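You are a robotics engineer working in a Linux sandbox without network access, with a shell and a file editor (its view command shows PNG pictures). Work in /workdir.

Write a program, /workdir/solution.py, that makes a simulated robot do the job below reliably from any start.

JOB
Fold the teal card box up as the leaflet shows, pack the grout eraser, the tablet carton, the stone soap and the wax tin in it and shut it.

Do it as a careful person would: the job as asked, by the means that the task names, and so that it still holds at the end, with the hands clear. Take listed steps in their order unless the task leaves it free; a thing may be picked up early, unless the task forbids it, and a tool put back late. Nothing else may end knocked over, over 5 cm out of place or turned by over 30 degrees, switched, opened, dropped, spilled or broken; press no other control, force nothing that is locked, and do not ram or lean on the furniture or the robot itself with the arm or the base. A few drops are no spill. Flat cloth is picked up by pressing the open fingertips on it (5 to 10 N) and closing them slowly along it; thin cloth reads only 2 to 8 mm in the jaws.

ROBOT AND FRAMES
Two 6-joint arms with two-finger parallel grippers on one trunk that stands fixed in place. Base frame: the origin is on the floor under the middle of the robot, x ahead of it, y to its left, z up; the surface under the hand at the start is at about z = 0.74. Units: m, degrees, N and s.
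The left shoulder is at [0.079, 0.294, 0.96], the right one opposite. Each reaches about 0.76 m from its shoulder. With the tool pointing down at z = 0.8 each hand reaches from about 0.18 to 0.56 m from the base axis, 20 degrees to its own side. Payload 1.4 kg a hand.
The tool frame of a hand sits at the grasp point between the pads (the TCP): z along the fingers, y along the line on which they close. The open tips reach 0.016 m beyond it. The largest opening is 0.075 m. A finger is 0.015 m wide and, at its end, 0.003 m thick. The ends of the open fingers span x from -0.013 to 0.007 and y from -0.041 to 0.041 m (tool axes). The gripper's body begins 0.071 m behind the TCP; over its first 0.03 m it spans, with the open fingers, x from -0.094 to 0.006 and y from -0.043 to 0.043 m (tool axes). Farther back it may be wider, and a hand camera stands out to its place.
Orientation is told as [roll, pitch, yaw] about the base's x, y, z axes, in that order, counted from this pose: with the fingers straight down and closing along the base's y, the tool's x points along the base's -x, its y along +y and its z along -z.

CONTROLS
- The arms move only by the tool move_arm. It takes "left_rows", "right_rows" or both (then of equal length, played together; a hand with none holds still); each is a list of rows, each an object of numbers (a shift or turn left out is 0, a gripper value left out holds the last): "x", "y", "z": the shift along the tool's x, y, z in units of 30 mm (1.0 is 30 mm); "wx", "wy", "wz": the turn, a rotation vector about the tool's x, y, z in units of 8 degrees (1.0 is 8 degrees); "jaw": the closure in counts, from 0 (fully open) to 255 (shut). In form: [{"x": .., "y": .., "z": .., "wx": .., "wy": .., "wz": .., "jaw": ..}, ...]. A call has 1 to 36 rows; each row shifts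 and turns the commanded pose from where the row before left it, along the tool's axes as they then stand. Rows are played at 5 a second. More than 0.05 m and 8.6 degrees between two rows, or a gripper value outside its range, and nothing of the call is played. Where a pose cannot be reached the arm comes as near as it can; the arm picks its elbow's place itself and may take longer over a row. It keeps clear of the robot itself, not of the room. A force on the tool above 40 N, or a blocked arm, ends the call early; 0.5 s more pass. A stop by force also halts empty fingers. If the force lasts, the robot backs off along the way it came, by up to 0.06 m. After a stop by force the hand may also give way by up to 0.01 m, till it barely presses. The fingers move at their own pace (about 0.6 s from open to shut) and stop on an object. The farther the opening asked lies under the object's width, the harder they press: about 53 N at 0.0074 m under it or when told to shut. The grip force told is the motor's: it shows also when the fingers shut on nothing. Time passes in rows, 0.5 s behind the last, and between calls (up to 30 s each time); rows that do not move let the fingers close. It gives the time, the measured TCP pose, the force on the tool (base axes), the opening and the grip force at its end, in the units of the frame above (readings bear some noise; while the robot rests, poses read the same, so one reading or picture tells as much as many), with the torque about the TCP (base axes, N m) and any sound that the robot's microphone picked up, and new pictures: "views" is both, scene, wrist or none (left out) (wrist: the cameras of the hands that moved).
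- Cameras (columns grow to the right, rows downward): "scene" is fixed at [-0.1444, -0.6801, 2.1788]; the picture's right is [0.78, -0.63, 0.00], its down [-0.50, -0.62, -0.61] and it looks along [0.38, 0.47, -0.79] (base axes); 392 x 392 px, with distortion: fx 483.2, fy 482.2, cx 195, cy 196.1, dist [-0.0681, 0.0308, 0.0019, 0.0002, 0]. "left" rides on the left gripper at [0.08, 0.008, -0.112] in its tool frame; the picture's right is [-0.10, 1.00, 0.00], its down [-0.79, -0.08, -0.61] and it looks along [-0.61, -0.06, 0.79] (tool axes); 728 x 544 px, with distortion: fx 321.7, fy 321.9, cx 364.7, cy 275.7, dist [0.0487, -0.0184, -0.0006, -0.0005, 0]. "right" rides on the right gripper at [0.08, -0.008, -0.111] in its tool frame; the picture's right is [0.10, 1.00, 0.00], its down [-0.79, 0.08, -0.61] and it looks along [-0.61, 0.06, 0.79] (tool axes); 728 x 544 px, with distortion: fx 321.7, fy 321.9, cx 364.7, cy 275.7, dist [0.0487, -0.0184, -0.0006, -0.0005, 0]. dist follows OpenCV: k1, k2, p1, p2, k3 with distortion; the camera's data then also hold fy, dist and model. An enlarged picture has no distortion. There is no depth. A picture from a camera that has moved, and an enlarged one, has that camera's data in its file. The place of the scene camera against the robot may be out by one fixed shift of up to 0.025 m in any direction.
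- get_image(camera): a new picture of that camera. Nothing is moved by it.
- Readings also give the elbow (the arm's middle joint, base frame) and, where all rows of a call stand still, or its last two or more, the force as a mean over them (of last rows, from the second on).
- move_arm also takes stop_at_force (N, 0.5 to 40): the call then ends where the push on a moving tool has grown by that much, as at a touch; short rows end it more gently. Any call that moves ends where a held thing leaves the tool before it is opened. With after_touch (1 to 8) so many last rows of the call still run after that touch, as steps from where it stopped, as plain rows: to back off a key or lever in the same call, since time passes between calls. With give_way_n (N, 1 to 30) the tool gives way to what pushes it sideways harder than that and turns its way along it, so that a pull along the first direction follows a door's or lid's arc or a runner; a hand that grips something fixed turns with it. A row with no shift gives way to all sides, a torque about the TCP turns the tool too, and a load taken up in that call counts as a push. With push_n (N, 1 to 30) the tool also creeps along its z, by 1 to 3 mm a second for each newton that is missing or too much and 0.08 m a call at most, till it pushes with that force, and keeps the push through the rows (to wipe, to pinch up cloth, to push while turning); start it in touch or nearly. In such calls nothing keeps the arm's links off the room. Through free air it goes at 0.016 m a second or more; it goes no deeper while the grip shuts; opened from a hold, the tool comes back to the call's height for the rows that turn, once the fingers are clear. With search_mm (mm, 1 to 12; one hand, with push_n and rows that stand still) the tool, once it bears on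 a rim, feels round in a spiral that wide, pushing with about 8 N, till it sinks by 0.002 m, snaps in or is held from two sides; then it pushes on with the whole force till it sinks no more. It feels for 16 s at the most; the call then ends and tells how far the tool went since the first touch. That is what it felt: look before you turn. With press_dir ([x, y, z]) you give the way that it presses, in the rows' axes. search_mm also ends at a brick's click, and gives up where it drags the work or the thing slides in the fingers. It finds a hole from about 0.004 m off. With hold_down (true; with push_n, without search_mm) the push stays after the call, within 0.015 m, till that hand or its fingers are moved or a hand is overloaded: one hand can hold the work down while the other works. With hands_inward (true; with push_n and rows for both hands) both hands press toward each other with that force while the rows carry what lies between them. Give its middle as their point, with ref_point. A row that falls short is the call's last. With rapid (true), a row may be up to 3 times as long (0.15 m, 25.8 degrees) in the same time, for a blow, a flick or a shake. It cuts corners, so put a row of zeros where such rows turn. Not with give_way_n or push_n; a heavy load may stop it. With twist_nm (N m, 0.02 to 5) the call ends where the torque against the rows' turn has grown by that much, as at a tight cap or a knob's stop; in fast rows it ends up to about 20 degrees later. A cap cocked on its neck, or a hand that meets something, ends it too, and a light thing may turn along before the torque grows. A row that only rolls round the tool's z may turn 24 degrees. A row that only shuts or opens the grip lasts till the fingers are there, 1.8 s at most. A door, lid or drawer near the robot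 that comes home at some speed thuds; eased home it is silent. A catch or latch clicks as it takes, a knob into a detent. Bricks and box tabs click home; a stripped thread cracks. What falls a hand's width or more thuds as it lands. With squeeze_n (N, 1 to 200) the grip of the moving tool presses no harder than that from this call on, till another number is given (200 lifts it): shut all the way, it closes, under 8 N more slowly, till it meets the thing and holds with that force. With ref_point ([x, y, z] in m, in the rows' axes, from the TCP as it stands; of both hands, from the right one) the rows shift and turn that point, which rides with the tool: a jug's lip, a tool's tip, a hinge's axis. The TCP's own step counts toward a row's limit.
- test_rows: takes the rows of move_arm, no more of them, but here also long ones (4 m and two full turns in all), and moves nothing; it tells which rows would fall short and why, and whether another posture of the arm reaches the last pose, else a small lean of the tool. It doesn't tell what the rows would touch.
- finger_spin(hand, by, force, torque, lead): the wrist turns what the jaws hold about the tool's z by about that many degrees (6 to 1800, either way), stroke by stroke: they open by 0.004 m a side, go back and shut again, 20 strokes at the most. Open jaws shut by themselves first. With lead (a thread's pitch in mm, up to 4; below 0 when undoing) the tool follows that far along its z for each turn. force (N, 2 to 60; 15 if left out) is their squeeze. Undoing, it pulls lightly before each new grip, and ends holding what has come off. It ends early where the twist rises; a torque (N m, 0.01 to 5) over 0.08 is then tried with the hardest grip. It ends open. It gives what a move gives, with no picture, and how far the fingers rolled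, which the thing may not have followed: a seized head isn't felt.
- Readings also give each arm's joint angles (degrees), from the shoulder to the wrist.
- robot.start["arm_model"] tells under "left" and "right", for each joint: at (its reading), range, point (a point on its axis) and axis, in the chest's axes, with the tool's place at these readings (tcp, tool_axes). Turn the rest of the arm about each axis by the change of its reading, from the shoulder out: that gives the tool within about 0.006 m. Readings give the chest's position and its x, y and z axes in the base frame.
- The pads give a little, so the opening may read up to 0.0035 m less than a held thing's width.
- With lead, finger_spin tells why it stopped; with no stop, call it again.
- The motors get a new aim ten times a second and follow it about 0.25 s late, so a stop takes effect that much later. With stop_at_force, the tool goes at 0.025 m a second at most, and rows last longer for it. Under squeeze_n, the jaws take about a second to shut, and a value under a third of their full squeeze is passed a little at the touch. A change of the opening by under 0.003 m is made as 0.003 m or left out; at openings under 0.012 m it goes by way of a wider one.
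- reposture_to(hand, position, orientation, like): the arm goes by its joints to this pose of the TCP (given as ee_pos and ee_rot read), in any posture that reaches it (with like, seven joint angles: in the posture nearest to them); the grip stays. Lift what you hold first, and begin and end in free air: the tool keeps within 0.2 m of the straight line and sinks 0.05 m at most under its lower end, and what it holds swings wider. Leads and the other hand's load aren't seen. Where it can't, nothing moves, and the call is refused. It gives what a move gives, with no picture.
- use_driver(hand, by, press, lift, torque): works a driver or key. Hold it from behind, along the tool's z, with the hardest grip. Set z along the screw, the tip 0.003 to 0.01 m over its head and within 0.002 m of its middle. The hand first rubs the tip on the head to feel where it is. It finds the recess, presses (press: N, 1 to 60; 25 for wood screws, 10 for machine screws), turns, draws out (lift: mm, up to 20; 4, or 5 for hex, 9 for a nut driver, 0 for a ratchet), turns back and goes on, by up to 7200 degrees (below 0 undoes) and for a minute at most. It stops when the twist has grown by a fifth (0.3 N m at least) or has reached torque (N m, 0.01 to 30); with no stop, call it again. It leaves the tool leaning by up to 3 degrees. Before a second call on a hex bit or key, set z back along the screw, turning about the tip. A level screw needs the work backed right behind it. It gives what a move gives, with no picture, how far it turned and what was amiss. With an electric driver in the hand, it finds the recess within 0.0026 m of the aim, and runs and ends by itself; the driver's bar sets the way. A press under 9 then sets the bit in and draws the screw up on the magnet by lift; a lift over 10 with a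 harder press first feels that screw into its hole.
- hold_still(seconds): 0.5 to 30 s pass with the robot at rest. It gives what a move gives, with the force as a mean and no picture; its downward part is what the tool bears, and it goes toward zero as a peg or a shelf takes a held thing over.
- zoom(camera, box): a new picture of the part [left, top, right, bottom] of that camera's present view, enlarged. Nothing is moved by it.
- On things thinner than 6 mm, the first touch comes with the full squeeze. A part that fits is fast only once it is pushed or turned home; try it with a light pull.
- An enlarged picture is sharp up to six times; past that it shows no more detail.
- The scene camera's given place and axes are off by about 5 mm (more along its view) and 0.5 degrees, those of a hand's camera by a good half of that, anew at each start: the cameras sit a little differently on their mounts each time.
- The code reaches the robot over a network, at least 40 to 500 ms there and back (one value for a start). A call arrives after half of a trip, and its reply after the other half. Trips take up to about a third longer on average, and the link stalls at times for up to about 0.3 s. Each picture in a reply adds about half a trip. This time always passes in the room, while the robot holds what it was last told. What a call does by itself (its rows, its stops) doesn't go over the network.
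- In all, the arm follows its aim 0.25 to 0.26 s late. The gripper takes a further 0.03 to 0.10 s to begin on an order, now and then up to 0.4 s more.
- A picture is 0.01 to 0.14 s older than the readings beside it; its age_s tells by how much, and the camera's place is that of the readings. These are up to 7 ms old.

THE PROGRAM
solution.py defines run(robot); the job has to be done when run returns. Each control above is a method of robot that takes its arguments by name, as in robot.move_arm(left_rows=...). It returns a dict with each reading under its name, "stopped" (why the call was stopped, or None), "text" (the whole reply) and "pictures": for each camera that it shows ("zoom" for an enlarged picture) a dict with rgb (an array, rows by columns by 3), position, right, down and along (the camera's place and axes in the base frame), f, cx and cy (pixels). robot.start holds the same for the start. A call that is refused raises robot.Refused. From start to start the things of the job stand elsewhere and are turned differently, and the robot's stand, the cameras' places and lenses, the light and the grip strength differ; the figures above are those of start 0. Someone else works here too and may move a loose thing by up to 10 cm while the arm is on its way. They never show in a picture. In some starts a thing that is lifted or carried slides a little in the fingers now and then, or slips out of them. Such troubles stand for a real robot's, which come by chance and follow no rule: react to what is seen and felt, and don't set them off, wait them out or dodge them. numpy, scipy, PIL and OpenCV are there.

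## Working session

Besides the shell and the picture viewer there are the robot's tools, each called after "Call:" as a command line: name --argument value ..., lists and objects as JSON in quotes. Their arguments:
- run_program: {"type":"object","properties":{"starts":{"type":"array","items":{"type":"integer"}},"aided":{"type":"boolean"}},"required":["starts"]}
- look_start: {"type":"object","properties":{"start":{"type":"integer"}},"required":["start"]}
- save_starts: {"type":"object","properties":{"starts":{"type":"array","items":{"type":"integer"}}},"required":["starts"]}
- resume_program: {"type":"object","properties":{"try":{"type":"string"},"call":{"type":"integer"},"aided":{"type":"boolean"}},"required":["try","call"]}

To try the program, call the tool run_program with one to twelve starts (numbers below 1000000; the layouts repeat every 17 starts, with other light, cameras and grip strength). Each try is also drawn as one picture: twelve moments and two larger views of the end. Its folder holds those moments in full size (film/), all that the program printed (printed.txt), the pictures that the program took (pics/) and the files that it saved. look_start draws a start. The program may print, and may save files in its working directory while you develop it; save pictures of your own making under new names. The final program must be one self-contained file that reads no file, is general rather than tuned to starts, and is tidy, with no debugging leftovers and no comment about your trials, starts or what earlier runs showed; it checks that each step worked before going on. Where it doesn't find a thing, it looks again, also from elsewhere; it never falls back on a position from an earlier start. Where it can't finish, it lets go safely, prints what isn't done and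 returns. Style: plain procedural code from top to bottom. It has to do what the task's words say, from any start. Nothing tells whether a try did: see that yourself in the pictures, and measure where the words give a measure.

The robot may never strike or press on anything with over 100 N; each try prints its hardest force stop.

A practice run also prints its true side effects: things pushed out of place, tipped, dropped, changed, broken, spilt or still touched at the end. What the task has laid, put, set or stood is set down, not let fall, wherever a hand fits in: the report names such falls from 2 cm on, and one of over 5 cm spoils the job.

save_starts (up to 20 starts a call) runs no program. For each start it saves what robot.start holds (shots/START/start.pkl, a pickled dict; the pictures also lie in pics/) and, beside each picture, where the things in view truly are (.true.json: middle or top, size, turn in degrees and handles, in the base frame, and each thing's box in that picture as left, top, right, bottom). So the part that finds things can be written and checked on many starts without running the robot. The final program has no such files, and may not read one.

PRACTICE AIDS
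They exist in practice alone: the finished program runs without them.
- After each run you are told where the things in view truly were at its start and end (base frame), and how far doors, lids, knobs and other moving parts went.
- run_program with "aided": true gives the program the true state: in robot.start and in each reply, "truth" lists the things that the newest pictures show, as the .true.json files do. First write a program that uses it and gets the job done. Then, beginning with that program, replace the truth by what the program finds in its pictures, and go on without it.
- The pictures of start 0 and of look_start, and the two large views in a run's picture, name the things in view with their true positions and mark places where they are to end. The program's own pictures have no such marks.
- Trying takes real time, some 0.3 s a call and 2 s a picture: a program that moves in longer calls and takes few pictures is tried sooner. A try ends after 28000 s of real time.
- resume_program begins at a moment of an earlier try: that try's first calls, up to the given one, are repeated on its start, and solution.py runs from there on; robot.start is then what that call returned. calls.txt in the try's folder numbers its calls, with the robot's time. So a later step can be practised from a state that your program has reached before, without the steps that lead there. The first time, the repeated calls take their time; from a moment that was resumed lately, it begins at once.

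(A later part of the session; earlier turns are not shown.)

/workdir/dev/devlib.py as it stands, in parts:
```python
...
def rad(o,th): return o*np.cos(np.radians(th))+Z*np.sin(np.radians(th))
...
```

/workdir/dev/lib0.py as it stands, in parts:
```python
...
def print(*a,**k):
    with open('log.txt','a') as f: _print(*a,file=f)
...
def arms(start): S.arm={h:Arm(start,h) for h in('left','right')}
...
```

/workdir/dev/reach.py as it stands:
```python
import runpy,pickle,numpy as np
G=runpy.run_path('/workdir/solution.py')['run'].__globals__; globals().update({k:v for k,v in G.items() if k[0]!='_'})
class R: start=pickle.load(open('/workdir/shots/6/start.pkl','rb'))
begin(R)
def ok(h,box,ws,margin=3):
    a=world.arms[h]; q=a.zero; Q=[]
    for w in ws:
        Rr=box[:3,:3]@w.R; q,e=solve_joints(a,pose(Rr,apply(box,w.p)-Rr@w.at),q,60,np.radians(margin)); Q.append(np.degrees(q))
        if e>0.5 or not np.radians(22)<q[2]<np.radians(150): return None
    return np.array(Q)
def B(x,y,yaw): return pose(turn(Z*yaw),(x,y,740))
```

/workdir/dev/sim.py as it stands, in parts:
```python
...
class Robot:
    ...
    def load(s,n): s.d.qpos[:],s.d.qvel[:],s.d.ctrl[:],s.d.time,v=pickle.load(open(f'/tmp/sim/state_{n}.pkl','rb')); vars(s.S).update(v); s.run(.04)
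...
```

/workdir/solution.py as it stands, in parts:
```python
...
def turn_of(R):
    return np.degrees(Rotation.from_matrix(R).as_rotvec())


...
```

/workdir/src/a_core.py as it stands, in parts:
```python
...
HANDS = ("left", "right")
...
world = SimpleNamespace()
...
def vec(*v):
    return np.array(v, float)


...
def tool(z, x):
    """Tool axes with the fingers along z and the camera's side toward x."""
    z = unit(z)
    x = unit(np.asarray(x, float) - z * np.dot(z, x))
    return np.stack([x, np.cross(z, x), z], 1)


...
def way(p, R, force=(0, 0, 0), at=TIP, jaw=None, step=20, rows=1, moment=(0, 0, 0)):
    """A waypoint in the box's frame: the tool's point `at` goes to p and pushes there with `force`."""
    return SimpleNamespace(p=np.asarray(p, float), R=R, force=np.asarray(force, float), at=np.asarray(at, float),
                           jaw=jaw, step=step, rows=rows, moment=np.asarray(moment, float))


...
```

View /workdir/dev/layouts.png

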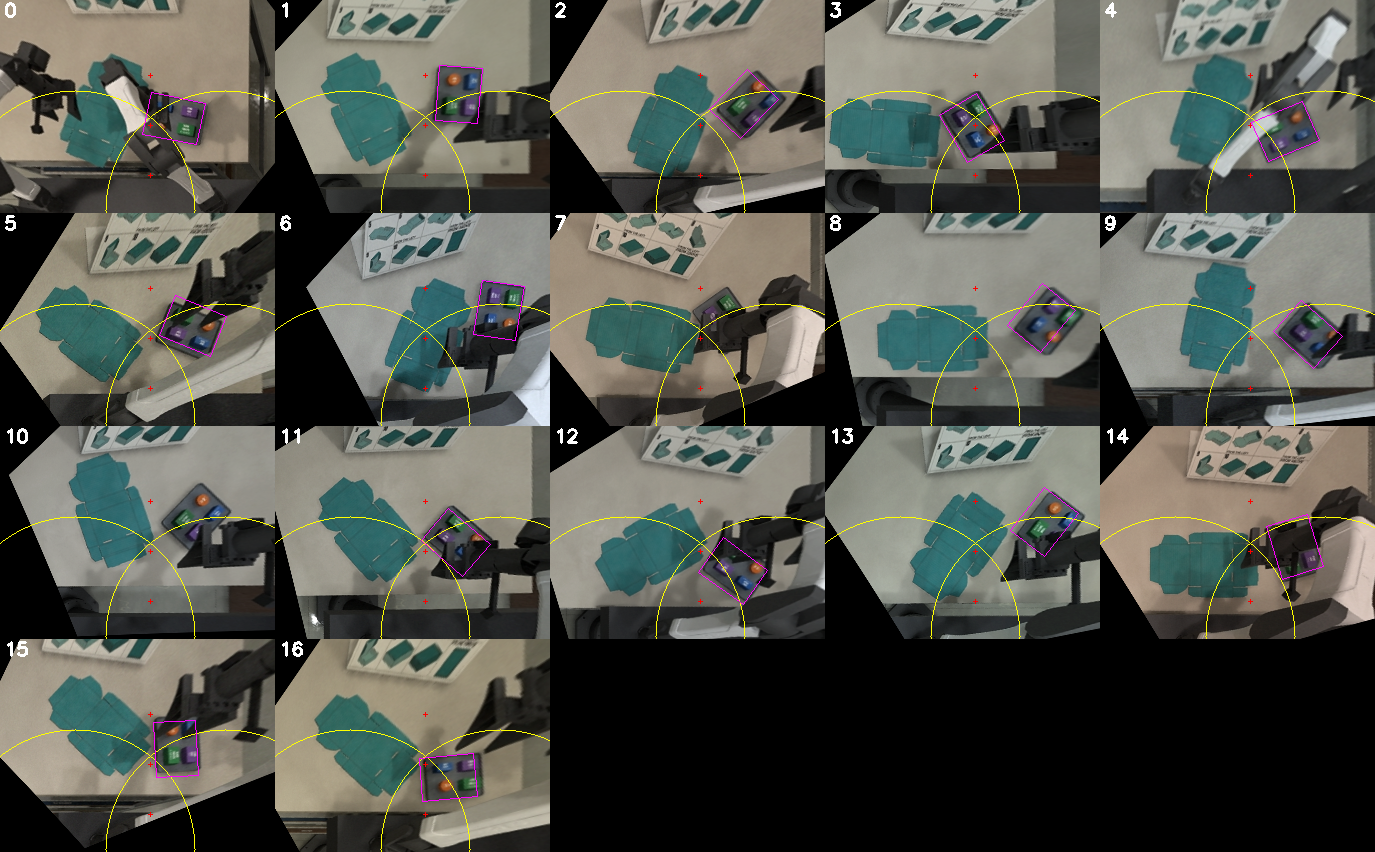

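View /workdir/runs/032_start6/film.png

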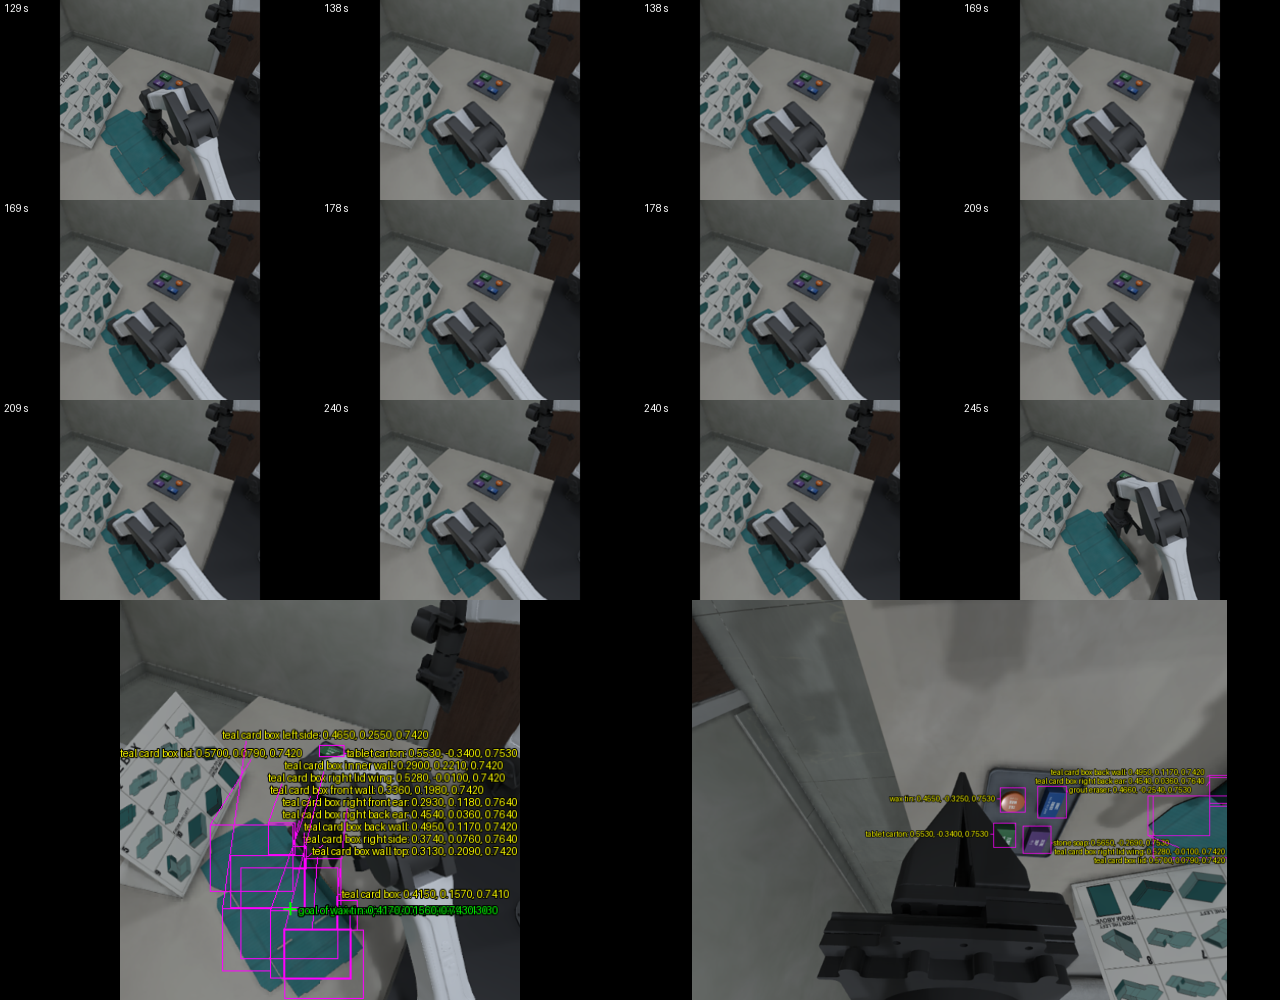

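```bash
cd /workdir; cat > /tmp/r1.py <<'E'
exec(open('dev/reach.py').read())
import json,glob
a=world.arms['left']; print(np.degrees(a.limits), a.points.round(), a.home[:3,3])
def L(s):
    T=json.load(open(glob.glob(f'shots/{s}/pics/*scene*.true.json')[0]))['things']; b=[t for t in T if t['name']=='teal card box'][0]; return b['centre'][0]*1000,b['centre'][1]*1000,b['yaw']
def first(s,tx,y,rho,out):
    o=s*X; H=vec(s*86.5,y,0); R=lambda t: tool(-rad(o,t),tx*Y)
    return [way(H+o*15+Z*40,R(90)),way(H+o*15,R(90)),way(H+o*12+Z*12,R(90+rho/2)),way(H+o*8+Z*20,R(90+rho)),way(H+o*8+Z*40,R(90)),way(H+o*60+Z*30,R(90-out)),way(H+o*25+Z*8,R(90-out)),way(H+Z*20,R(90))]
for n in range(17):
    b=L(n); s=''
    for rho,out in((30,40),(40,40),(45,50)):
        s+=' | '+' '.join(f"{h[0]}{'+-'[sd<0]}{'^v'[tx<0]}{y}" for h in HANDS for sd in(1,-1) for tx in(1,-1) for y in(0,) if ok(h,B(*b),first(sd,tx,y,rho,out)) is not None)
    print(n,np.round(b),s)
E
python3 /tmp/r1.py
```

```text
[[-148.  173.]
 [ -88.  118.]
 [   2.  175.]
 [ -88.   88.]
 [   2.  178.]
 [-118.  118.]] [[  60.  300.  919.]
 [  73.  285.  960.]
 [ 137.  216. 1207.]
 [ 311.   33. 1198.]
 [ 339.    5. 1124.]
 [ 313.   33. 1088.]] [271.5  33.9 956.6]
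0 [ 411.  209. -112.]  | l+v0 | l+v0 | 
1 [420. 203. -64.]  | l-v0 | l-v0 | l-v0
2 [ 368.  155. -112.]  | l-v0 | l-v0 | 
3 [356. 309.  -6.]  |  |  | 
4 [ 412.  160. -108.]  | l-v0 | l-v0 | 
5 [415. 184. -37.]  |  |  | 
6 [ 367.   -4. -111.]  | l-v0 r+v0 | l-v0 | l-v0
7 [403. 191. -11.]  |  |  | 
8 [413. 131.   2.]  | l-^0 | l-^0 | 
9 [ 437.  148. -102.]  | l-v0 | l-v0 | 
10 [511. 164. -72.]  |  |  | 
11 [435. 204. -50.]  | l-v0 | l-v0 | 
12 [414. 162.  29.]  | l-^0 | l-^0 | l-^0
13 [477.  55.  54.]  |  |  | 
14 [358. 127.   0.]  |  |  | 
15 [504. 168. -43.]  |  |  | 
16 [440. 210. -42.]  | l-v0 | l-v0 | 
```

```bash
cd /workdir; for r in 024 025 026 027 028; do echo == $r; sed -n '/^def gf/,$p' runs/${r}_start6/solution.py | tail -n +2 | cut -c1-230 | tail -22; cat runs/${r}_start6/log.txt | cut -c1-170 | head -30; done
```

```text
== 024
19  l [-105 -88 1] e[-0.2 -2.1 -0.6] r[-1 0 -0] F[ 0 -1 17] w66  | box[0. 0.] 0 z1 t0 
a 6.077251098171388
20 th0 l [-105 -57 3] e[ 0.4 -2.8 -0.6] r[-0 0 -0] F[ 1 2 14] w61  | box[1. 0.] 0 z1 t0 
    g 1.8
21 th8 l [-105 -57 3] e[-1.2 -2.3 -1.2] r[-1 1 -0] F[-0 -3 16] w61  | box[1. 0.] 0 z1 t0 fe-:8
    g 0.9
22 th16 l [-105 -57 3] e[-0.5 -1.4 -1 ] r[-0 1 -0] F[ 0 -2 16] w61  | box[1. 0.] 0 z1 t0 fe-:16
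    g 0.0
23 th24 l [-105 -57 3] e[-0.3 -1.2 -1 ] r[-0 1 -1] F[ 1 -2 15] w61  | box[1. 0.] 0 z1 t0 fe-:1
    g 0.0
24 th32 l [-105 -57 3] e[ 0.1 -0.1 -1.5] r[-0 0 -1] F[-0 -1 13] w57  | box[1. 0.] 0 z1 t0 fe-:1
    g 0.0
25 th40 l [-105 -57 3] e[ 0.3 -0.1 -2 ] r[-0 -0 -1] F[ 1 -1 13] w57  | box[1. 0.] 0 z1 t0 fe-:1
    g 0.1
26 open l [-105 -57 3] e[ 0.9 -2.8 1 ] r[-1 -0 -1] F[-0 5 6] w75  | box[1. 0.] 0 z1 t0 fe-:1
27 up l [-105 -47 60] e[-0.3 -0 -1.6] r[-0 0 0] F[1 4 0] w75  | box[1. 0.] 0 z1 t0 fe-:1
box[1. 0.] 0 z1 t0 fe-:1
31  l [-105 82 1] e[ 2.1 -1.3 -1.9] r[-1 -0 -0] F[-0 -4 14] w64  | box[ 1. -1.] 0 z0 t0 be-:1 fe-:1
a 14.082227953107804
32 th0 l [-105 49 3] e[ 2.2 -0.4 -1.4] r[-0 -0 -0] F[-0 -4 15] w63  | box[ 1. -1.] 0 z0 t0 be-:1 fe-:1
    g 3.4
33 th10 l [-105 49 3] e[ 3.2 -0.8 -1 ] r[-0 -0 -0] F[ 0 3 13] w62  | box[ 1. -1.] 0 z1 t0 be-:10 fe-:1
    g 7.2
34 th20 l [-105 49 3] e[ 2.4 -0.9 -1 ] r[-0 -0 -0] F[ 1 3 14] w61  | box[ 1. -1.] 0 z1 t0 be-:20 fe-:1
    g 4.0
35 th30 l [-105 49 3] e[ 3.1 -0.9 -1.1] r[-0 -1 -0] F[ 1 -0 15] w60  | box[ 1. -1.] 0 z1 t0 be-:30 fe-:1
    g 0.1
36 th40 l [-105 49 3] e[ 3.5 -0.2 -1.7] r[ 0 -1 -0] F[ 1 0 15] w57  | box[ 2. -2.] 0 z1 t0 be-:9 fe-:1
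    g 0.0
37 th50 l [-105 49 3] e[ 1.9 0.3 -1.4] r[ 1 -1 -0] F[ 1 0 13] w57  | box[ 2. -2.] 0 z1 t0 be-:9 fe-:1
== 025
19  l [ 98 -20 1] e[-0.1 -5.4 -2.2] r[-1 0 -0] F[-2 -2 27] w68  | box[2. 1.] 0 z0 t0 
g 3.3
20 th44 l [ 78 -20 3] e[-5.9 -6.2 -4.5] r[-1 1 -0] F[-1 -0 25] w47  | box[-2.  2.] -1 z0 t0 front:1
    g 0.1 [112.3 -26.   25.4] [ 73.7 -26.2  -0.9] 49.393428175093916 35.18248231248524
21 open l [ 78 -20 60] e[-0.2 1.5 1.4] r[ 0 -1 -0] F[-2 -4 -0] w75  | box[-5.  2.] -1 z1 t0 
box[-5.  2.] -1 z1 t0 
CKPT b 23 t 52.3 real 39
== 026
19  l [ 98 -20 1] e[-0.1 -4.2 -0.9] r[-1 0 -0] F[-2 -2 16] w69  | box[2. 1.] -0 z0 t0 
-2 cmd 63.2 o 63.7 g 0.2 [132.2 -25.5  -1.9] [ 68.6 -25.4   0.9] [-4. -2. 26.] box[1. 0.] -0 z0 t0 
4 cmd 60.1 o 61.9 g 13.5 [128.8 -25.5  -0.6] [ 66.9 -25.8   0.1] [ 2.  3. 24.] box[1. 0.] -0 z0 t0 side+:3
10 cmd 56.8 o 58.5 g 8.4 [127.1 -25.6   3.4] [ 68.7 -25.8  -0. ] [ 2.  2. 25.] box[-0.  1.] -1 z0 t0 side+:8
   TEXT stopped in row 1 (left hand): the force on the tool passed its limit at 40 N (the readings are from after the stop); the commanded pose is now the measured one
15 cmd 53.6 o 53.3 g 0.0 [123.8 -29.3   9.2] [ 70.6 -29.5   5.5] [-1. -4.  2.] box[-2.  2.] -1 z0 t0 front:1
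24 open l [ 75 -20 30] e[ 1.4 4.3 -3.8] r[ 1 -0 0] F[-3 -4 0] w75  | box[-4.  3.] -1 z0 t0 
26  l [ 98 -20 1] e[-0 3.4 -1 ] r[ 0 0 -0] F[ 1 1 16] w68  | box[ 1. -1.] -0 z0 t0 
-2 cmd 63.1 o 64.2 g 4.3 [132.2 -18.1  -2. ] [ 68.1 -17.8   0.8] [-3. -3. 27.] box[0. 0.] -0 z0 t0 front:1 side+:1
4 cmd 62.9 o 64.2 g 4.5 [129.3 -18.4  -0.5] [ 65.1 -18.2  -0.1] [ 2.  3. 26.] box[0. 0.] -0 z0 t0 front:1 side+:4
10 cmd 62.5 o 64.0 g 3.3 [128.1 -18.4   3.5] [ 64.2 -18.2  -0.2] [ 2.  2. 26.] box[0. 0.] -0 z0 t0 front:1 side+:9
15 cmd 62.1 o 63.2 g 13.7 [126.7 -18.5   7. ] [ 63.9 -18.4  -0.3] [ 1.  0. 26.] box[0. 0.] -0 z0 t0 front:1 side+:14
20 cmd 61.5 o 62.9 g 12.0 [125.4 -18.3  10.4] [ 63.4 -18.1  -0.1] [ 1.  2. 27.] box[0. 0.] -0 z0 t0 front:1 side+:19
25 cmd 60.8 o 62.4 g 8.8 [123.7 -18.2  13.6] [ 63.  -18.   -0.6] [ 0.  2. 27.] box[0. 0.] -0 z0 t0 front:1 side+:24
30 cmd 60.0 o 61.6 g 5.2 [121.8 -18.4  17.4] [ 62.8 -18.2  -0.3] [ 2.  1. 28.] box[0. 0.] -0 z0 t0 front:1 side+:29
36 cmd 58.9 o 59.8 g 5.6 [119.5 -18.1  20.6] [ 63.5 -17.9  -0.5] [ 0.  1. 26.] box[0. 0.] -0 z0 t0 front:1 side+:35
42 cmd 57.7 o 57.5 g 4.1 [117.1 -18.1  24.2] [ 65.2 -17.9  -0.6] [ 1.  2. 27.] box[0. 0.] -0 z0 t0 front:1 side+:41
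36 open l [ 64 -20 30] e[ 1.7 5.5 -3.7] r[ 1 -0 0] F[-2 -4 0] w75  | box[-2.  0.] -0 z1 t0 front:1 side+:16
CKPT b 36 t 67.8 real 78
== 027
37  l [ 60 -20 3] e[ 0.4 1.6 -1.6] r[0 0 0] F[-0 -1 23] w75  | box[0. 0.] -0 z0 t0 front:1 side+:16
16 rho -0 cmd 65.6 o 67.6 g 11.2 [ 60.5 -17.3   1.7] [ 2.  3. 20.] box[0. 0.] -0 z0 t0 front:1 side+:16
30 rho 9 cmd 63.9 o 63.7 g 1.4 [ 62.2 -16.9   1.8] [ 0.  3. 20.] box[0. 0.] -0 z0 t0 front:1 side+:30
45 rho 18 cmd 61.2 o 60.6 g 1.2 [ 62.4 -16.7   1.8] [ 1.  2. 21.] box[0. 0.] -0 z0 t0 front:1 side+:41
55 rho 24 cmd 59.0 o 60.6 g 0.1 [ 62.1 -16.7   1.5] [-0.  2. 21.] box[0. 0.] -0 z0 t0 front:1 side+:44
65 rho 31 cmd 56.4 o 55.4 g 0.0 [ 64.1 -15.9   1.3] [ 1.  0. 20.] box[-4.  1.] -0 z0 t0 front:1 side+:18
43 open l [ 60 -20 3] e[5.7 4.6 0.2] r[ 1 -1 -0] F[-1 -4 6] w75  | box[-4.  1.] -0 z0 t0 front:1 side+:18
44  l [ 60 -20 3] e[ 2.5 1.1 -1.7] r[ 0 0 -0] F[-0 -1 24] w75  | box[0. 0.] -1 z0 t0 front:1 side+:18
18.5 rho 0 cmd 65.1 o 65.5 g 0.0 [ 63.2 -18.8   1.5] [ 2.  3. 20.] box[0. 0.] -1 z0 t0 front:1 side+:18
50 rho 20 cmd 60.0 o 60.3 g 0.0 [ 63.9 -17.9   1.2] [ 0.  1. 22.] box[-0.  1.] -1 z0 t0 front:1 side+:36
62 rho 27 cmd 57.0 o 56.9 g 0.1 [ 65.6 -17.7   1.4] [ 0.  2. 22.] box[-1.  1.] -1 z0 t0 front:1 side+:43
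75 rho 32 cmd 52.6 o 52.0 g 0.1 [ 67.  -17.2   1.1] [ 0. -0. 19.] box[-4.  2.] -1 z0 t0 front:1 side+:19
87 rho 32 cmd 46.7 o 45.8 g 0.0 [ 67.7 -17.    0.8] [ 0. -1. 21.] box[-3.  1.] -1 z0 t0 front:1 side+:19
100 rho 32 cmd 38.9 o 37.7 g 0.1 [ 68.3 -16.9   0.7] [ 1. -1. 23.] box[-3.  1.] -1 z0 t0 front:1 side+:19
51 open l [ 60 -20 3] e[10 3.8 0.2] r[ 1 -2 0] F[-2 -5 7] w75  | box[-3.  1.] -1 z0 t0 front:1 side+:19
52  l [ 60 -20 3] e[ 2.5 0.7 -1.6] r[ 0 0 -1] F[ 0 -0 23] w75  | box[-0.  1.] 0 z0 t0 front:1 side+:19
19.4 rho 0 cmd 64.9 o 64.7 g 0.1 [ 63.5 -19.2   1.5] [ 1.  0. 20.] box[0. 0.] 0 z0 t0 front:1 side+:19
90 rho 32 cmd 45.0 o 44.5 g 0.1 [ 71.8 -17.6   1. ] [ 3.  1. 20.] box[-5.  1.] 0 z0 t0 front:1 side+:57
100 rho 32 cmd 38.9 o 40.3 g 5.4 [ 74.1 -17.1   1. ] [ 3.  0. 20.] box[-9.  3.] -1 z0 t0 front:1 side+:53
110 rho 32 cmd 32.0 o 35.6 g 23.0 [ 75.5 -17.2   4.1] [ 2. -1. 24.] box[-10.   2.] -1 z0 t0 front:1 side+:56
120 rho 32 cmd 24.3 o 29.1 g 29.4 [ 76.6 -18.6   8.4] [ 2. -0. 26.] box[-10.   3.] -1 z0 t0 front:1 side+:61
58 open l [ 60 -20 3] e[8.9 4.5 0.1] r[ 1 -2 0] F[-1 -3 6] w75  | box[-14.   3.] -1 z0 t0 front:1 wing+:1 side+:28
box[-14.   3.] -1 z0 t0 front:1 wing+:1 side+:28
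60  l [ 80 -20 80] e[ 1.9 1.7 -5.8] r[ 1 -0 -0] F[-2 -3 -1] w75  | box[-15.   4.] -1 z1 t0 front:1 wing+:1 side+:28
CKPT c 61 t 110.8 real 92
== 028
38  l [0 0 3] e[-2.5 3.2 -1.6] r[0 0 0] F[-1 -0 23] w75  | box[0. 0.] -0 z0 t0 front:1 side+:16
39 drag l [-167 -37 60] e[-0.5 4.2 -5.6] r[ 1 0 -0] F[-1 -1 -2] w75  | box[-151.  -22.] -1 z0 t0 side+:15
[408. 149. 740.] [  -0.   -0. -113.]
CKPT a 39 t 75.7 real 17
   TEXT stopped in row 9 (right hand): the arm was blocked; the commanded pose is now the measured one
41 hold r [10 0 3] e[ 2.5 -2.1 2.6] r[-1 1 1] F[3 0 3] w0 stopped in row 9 (right hand): the arm was blocked; the commanded pose is now the measured one | box[0. 0.] 0 z0
43 land l [-138 0 0] e[-1.4 -2.3 -1.1] r[-0 -0 -0] F[-1 1 7] w0  | box[0. 0.] 0 z0 t0 side+:15
44 edge l [-132 0 0] e[58.7 -3.4 7.9] r[ -3 -10 1] F[-0 1 0] w0  | box[37.  0.] 2 z0 t0 side+:15
45 (3, 6, 10) l [-131 0 9] e[58.5 -7.2 8.3] r[ -3 -10 1] F[-1 1 -0] w0  | box[37.  0.] 2 z0 t0 side+:15
46 (15, 20, 25) l [-127 0 20] e[56.7 -7.5 1.7] r[ -3 -10 1] F[-2 4 -1] w0  | box[37.  0.] 2 z0 t0 side+:15
47 (32, 39, 45) l [-118 0 33] e[ 50.7 -10.2 -7.8] r[-4 -9 0] F[-3 4 -1] w0  | box[37.  0.] 2 z0 t0 side+:15
48 (52, 60) l [-109 0 40] e[ 40.2 -9.4 -15.3] r[-3 -7 0] F[-1 3 -1] w0  | box[37.  0.] 2 z0 t0 side+:15
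```

```bash
cd /workdir; grep -n "dragto" runs/0*/solution.py | cut -c1-260; grep -h "drag" runs/0*/log.txt | cut -c1-200; python3 - <<'E'
import pickle,numpy as np
exec(open('dev/reach.py').read())
d=pickle.load(open('runs/026_start6/ck_b.pkl','rb')); print(d['box'][:3,3],turn_of(d['box'][:3,:3]),turn_of(d['gauge'][:3,:3]))
E
```

```text
runs/028_start6/solution.py:532:def dragto(h,p,yaw):
runs/028_start6/solution.py:563:    dragto('left',(400,170),-100); ckpt('a')
runs/029_start6/solution.py:532:def dragto(h,p,yaw):
39 drag l [-167 -37 60] e[-0.5 4.2 -5.6] r[ 1 0 -0] F[-1 -1 -2] w75  | box[-151.  -22.] -1 z0 t0 side+:15
[371.3  -0.1 740. ] [  -0.    -0.  -112.6] [ 0.   0.  -0.6]
```

```bash
cd /workdir; cat > /tmp/r2.py <<'E'
exec(open('dev/reach.py').read())
def first(s,tx,y,rho,out):
    o=s*X; H=vec(s*86.5,y,0); R=lambda t: tool(-rad(o,t),tx*Y)
    return [way(H+o*15,R(90)),way(H+o*8+Z*20,R(90+rho)),way(H+o*15+Z*60,R(90)),way(H+o*55+Z*30,R(90-out)),way(H+o*25+Z*8,R(90-out))]
# box on the +x line from the left shoulder at distance d, relative yaw
print('     ',*[f'{d:5d}' for d in range(280,500,30)])
for yaw in range(-150,100,15):
    print(f'{yaw:5d}',*[ ''.join(('+-'[sd<0] if ok('left',B(60+d,300,yaw),first(sd,tx,0,35,35),5) is not None else '.') for sd in(1,-1) for tx in(1,-1))+' ' for d in range(280,500,30)])
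def full(s,tx,top=135):
    o=s*X; H=vec(s*86.5,0,0); R=lambda t: tool(-rad(o,t),tx*Y)
    return first(s,tx,0,40,45)+[way(H+rad(o,t)*20,R(t)) for t in(90,top)]
print()
for yaw in range(-135,-50,10):
    print(f'{yaw:5d}',*[ ''.join(('+-'[sd<0] if ok('left',B(60+d,300,yaw),full(sd,tx),5) is not None else '.') for sd in(1,-1) for tx in(1,-1))+' ' for d in range(220,500,30)])
E
python3 /tmp/r2.py
```

```text
        280   310   340   370   400   430   460   490
 -150 ....  ....  ....  .+..  .+..  ....  ....  .... 
 -135 .+..  .+..  .+..  .+..  .+..  .+..  ....  .... 
 -120 .+..  .+..  .+..  .+..  .+..  .+..  ....  .... 
 -105 .+.-  .+..  .+..  .+..  .+..  .+..  .+..  .... 
  -90 .+.-  .+.-  .+.-  .+.-  ....  ....  ....  .... 
  -75 .+.-  ...-  ...-  ...-  ...-  ...-  ...-  .... 
  -60 ...-  ...-  ...-  ...-  ...-  ...-  ....  .... 
  -45 ...-  ...-  ...-  ...-  ...-  ...-  ....  .... 
  -30 ....  ....  ....  ...-  ...-  ....  ....  .... 
  -15 ....  ....  ....  ....  ....  ....  ....  .... 
    0 ....  ....  ....  ....  ....  ....  ....  .... 
   15 ....  ....  ....  ....  ....  ....  ....  .... 
   30 ....  ....  ....  ..-.  ..-.  ....  ....  .... 
   45 ..-.  ..-.  ..-.  ..-.  ..-.  ..-.  ....  .... 
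   60 ..-.  ..-.  ..-.  ..-.  ..-.  ..-.  ....  .... 
   75 +.-.  ..-.  ..-.  ..-.  ..-.  ..-.  ..-.  .... 
   90 +.-.  +.-.  +.-.  +.-.  ....  ....  ....  .... 

 -135 ....  .+..  .+..  .+..  .+..  ....  ....  ....  ....  .... 
 -125 .+..  .+..  .+..  .+..  .+..  .+..  ....  ....  ....  .... 
 -115 .+..  .+..  .+..  .+..  .+..  .+..  .+..  ....  ....  .... 
 -105 .+.-  .+..  .+..  .+..  .+..  .+..  .+..  .+..  ....  .... 
  -95 .+.-  .+.-  .+.-  .+..  .+..  ....  ....  ....  ....  .... 
  -85 .+.-  .+.-  .+.-  ...-  ...-  ....  ....  ....  ....  .... 
  -75 .+.-  ...-  ...-  ...-  ...-  ...-  ...-  ...-  ....  .... 
  -65 ...-  ...-  ...-  ...-  ...-  ...-  ...-  ....  ....  .... 
  -55 ...-  ...-  ...-  ...-  ...-  ...-  ....  ....  ....  .... 
```

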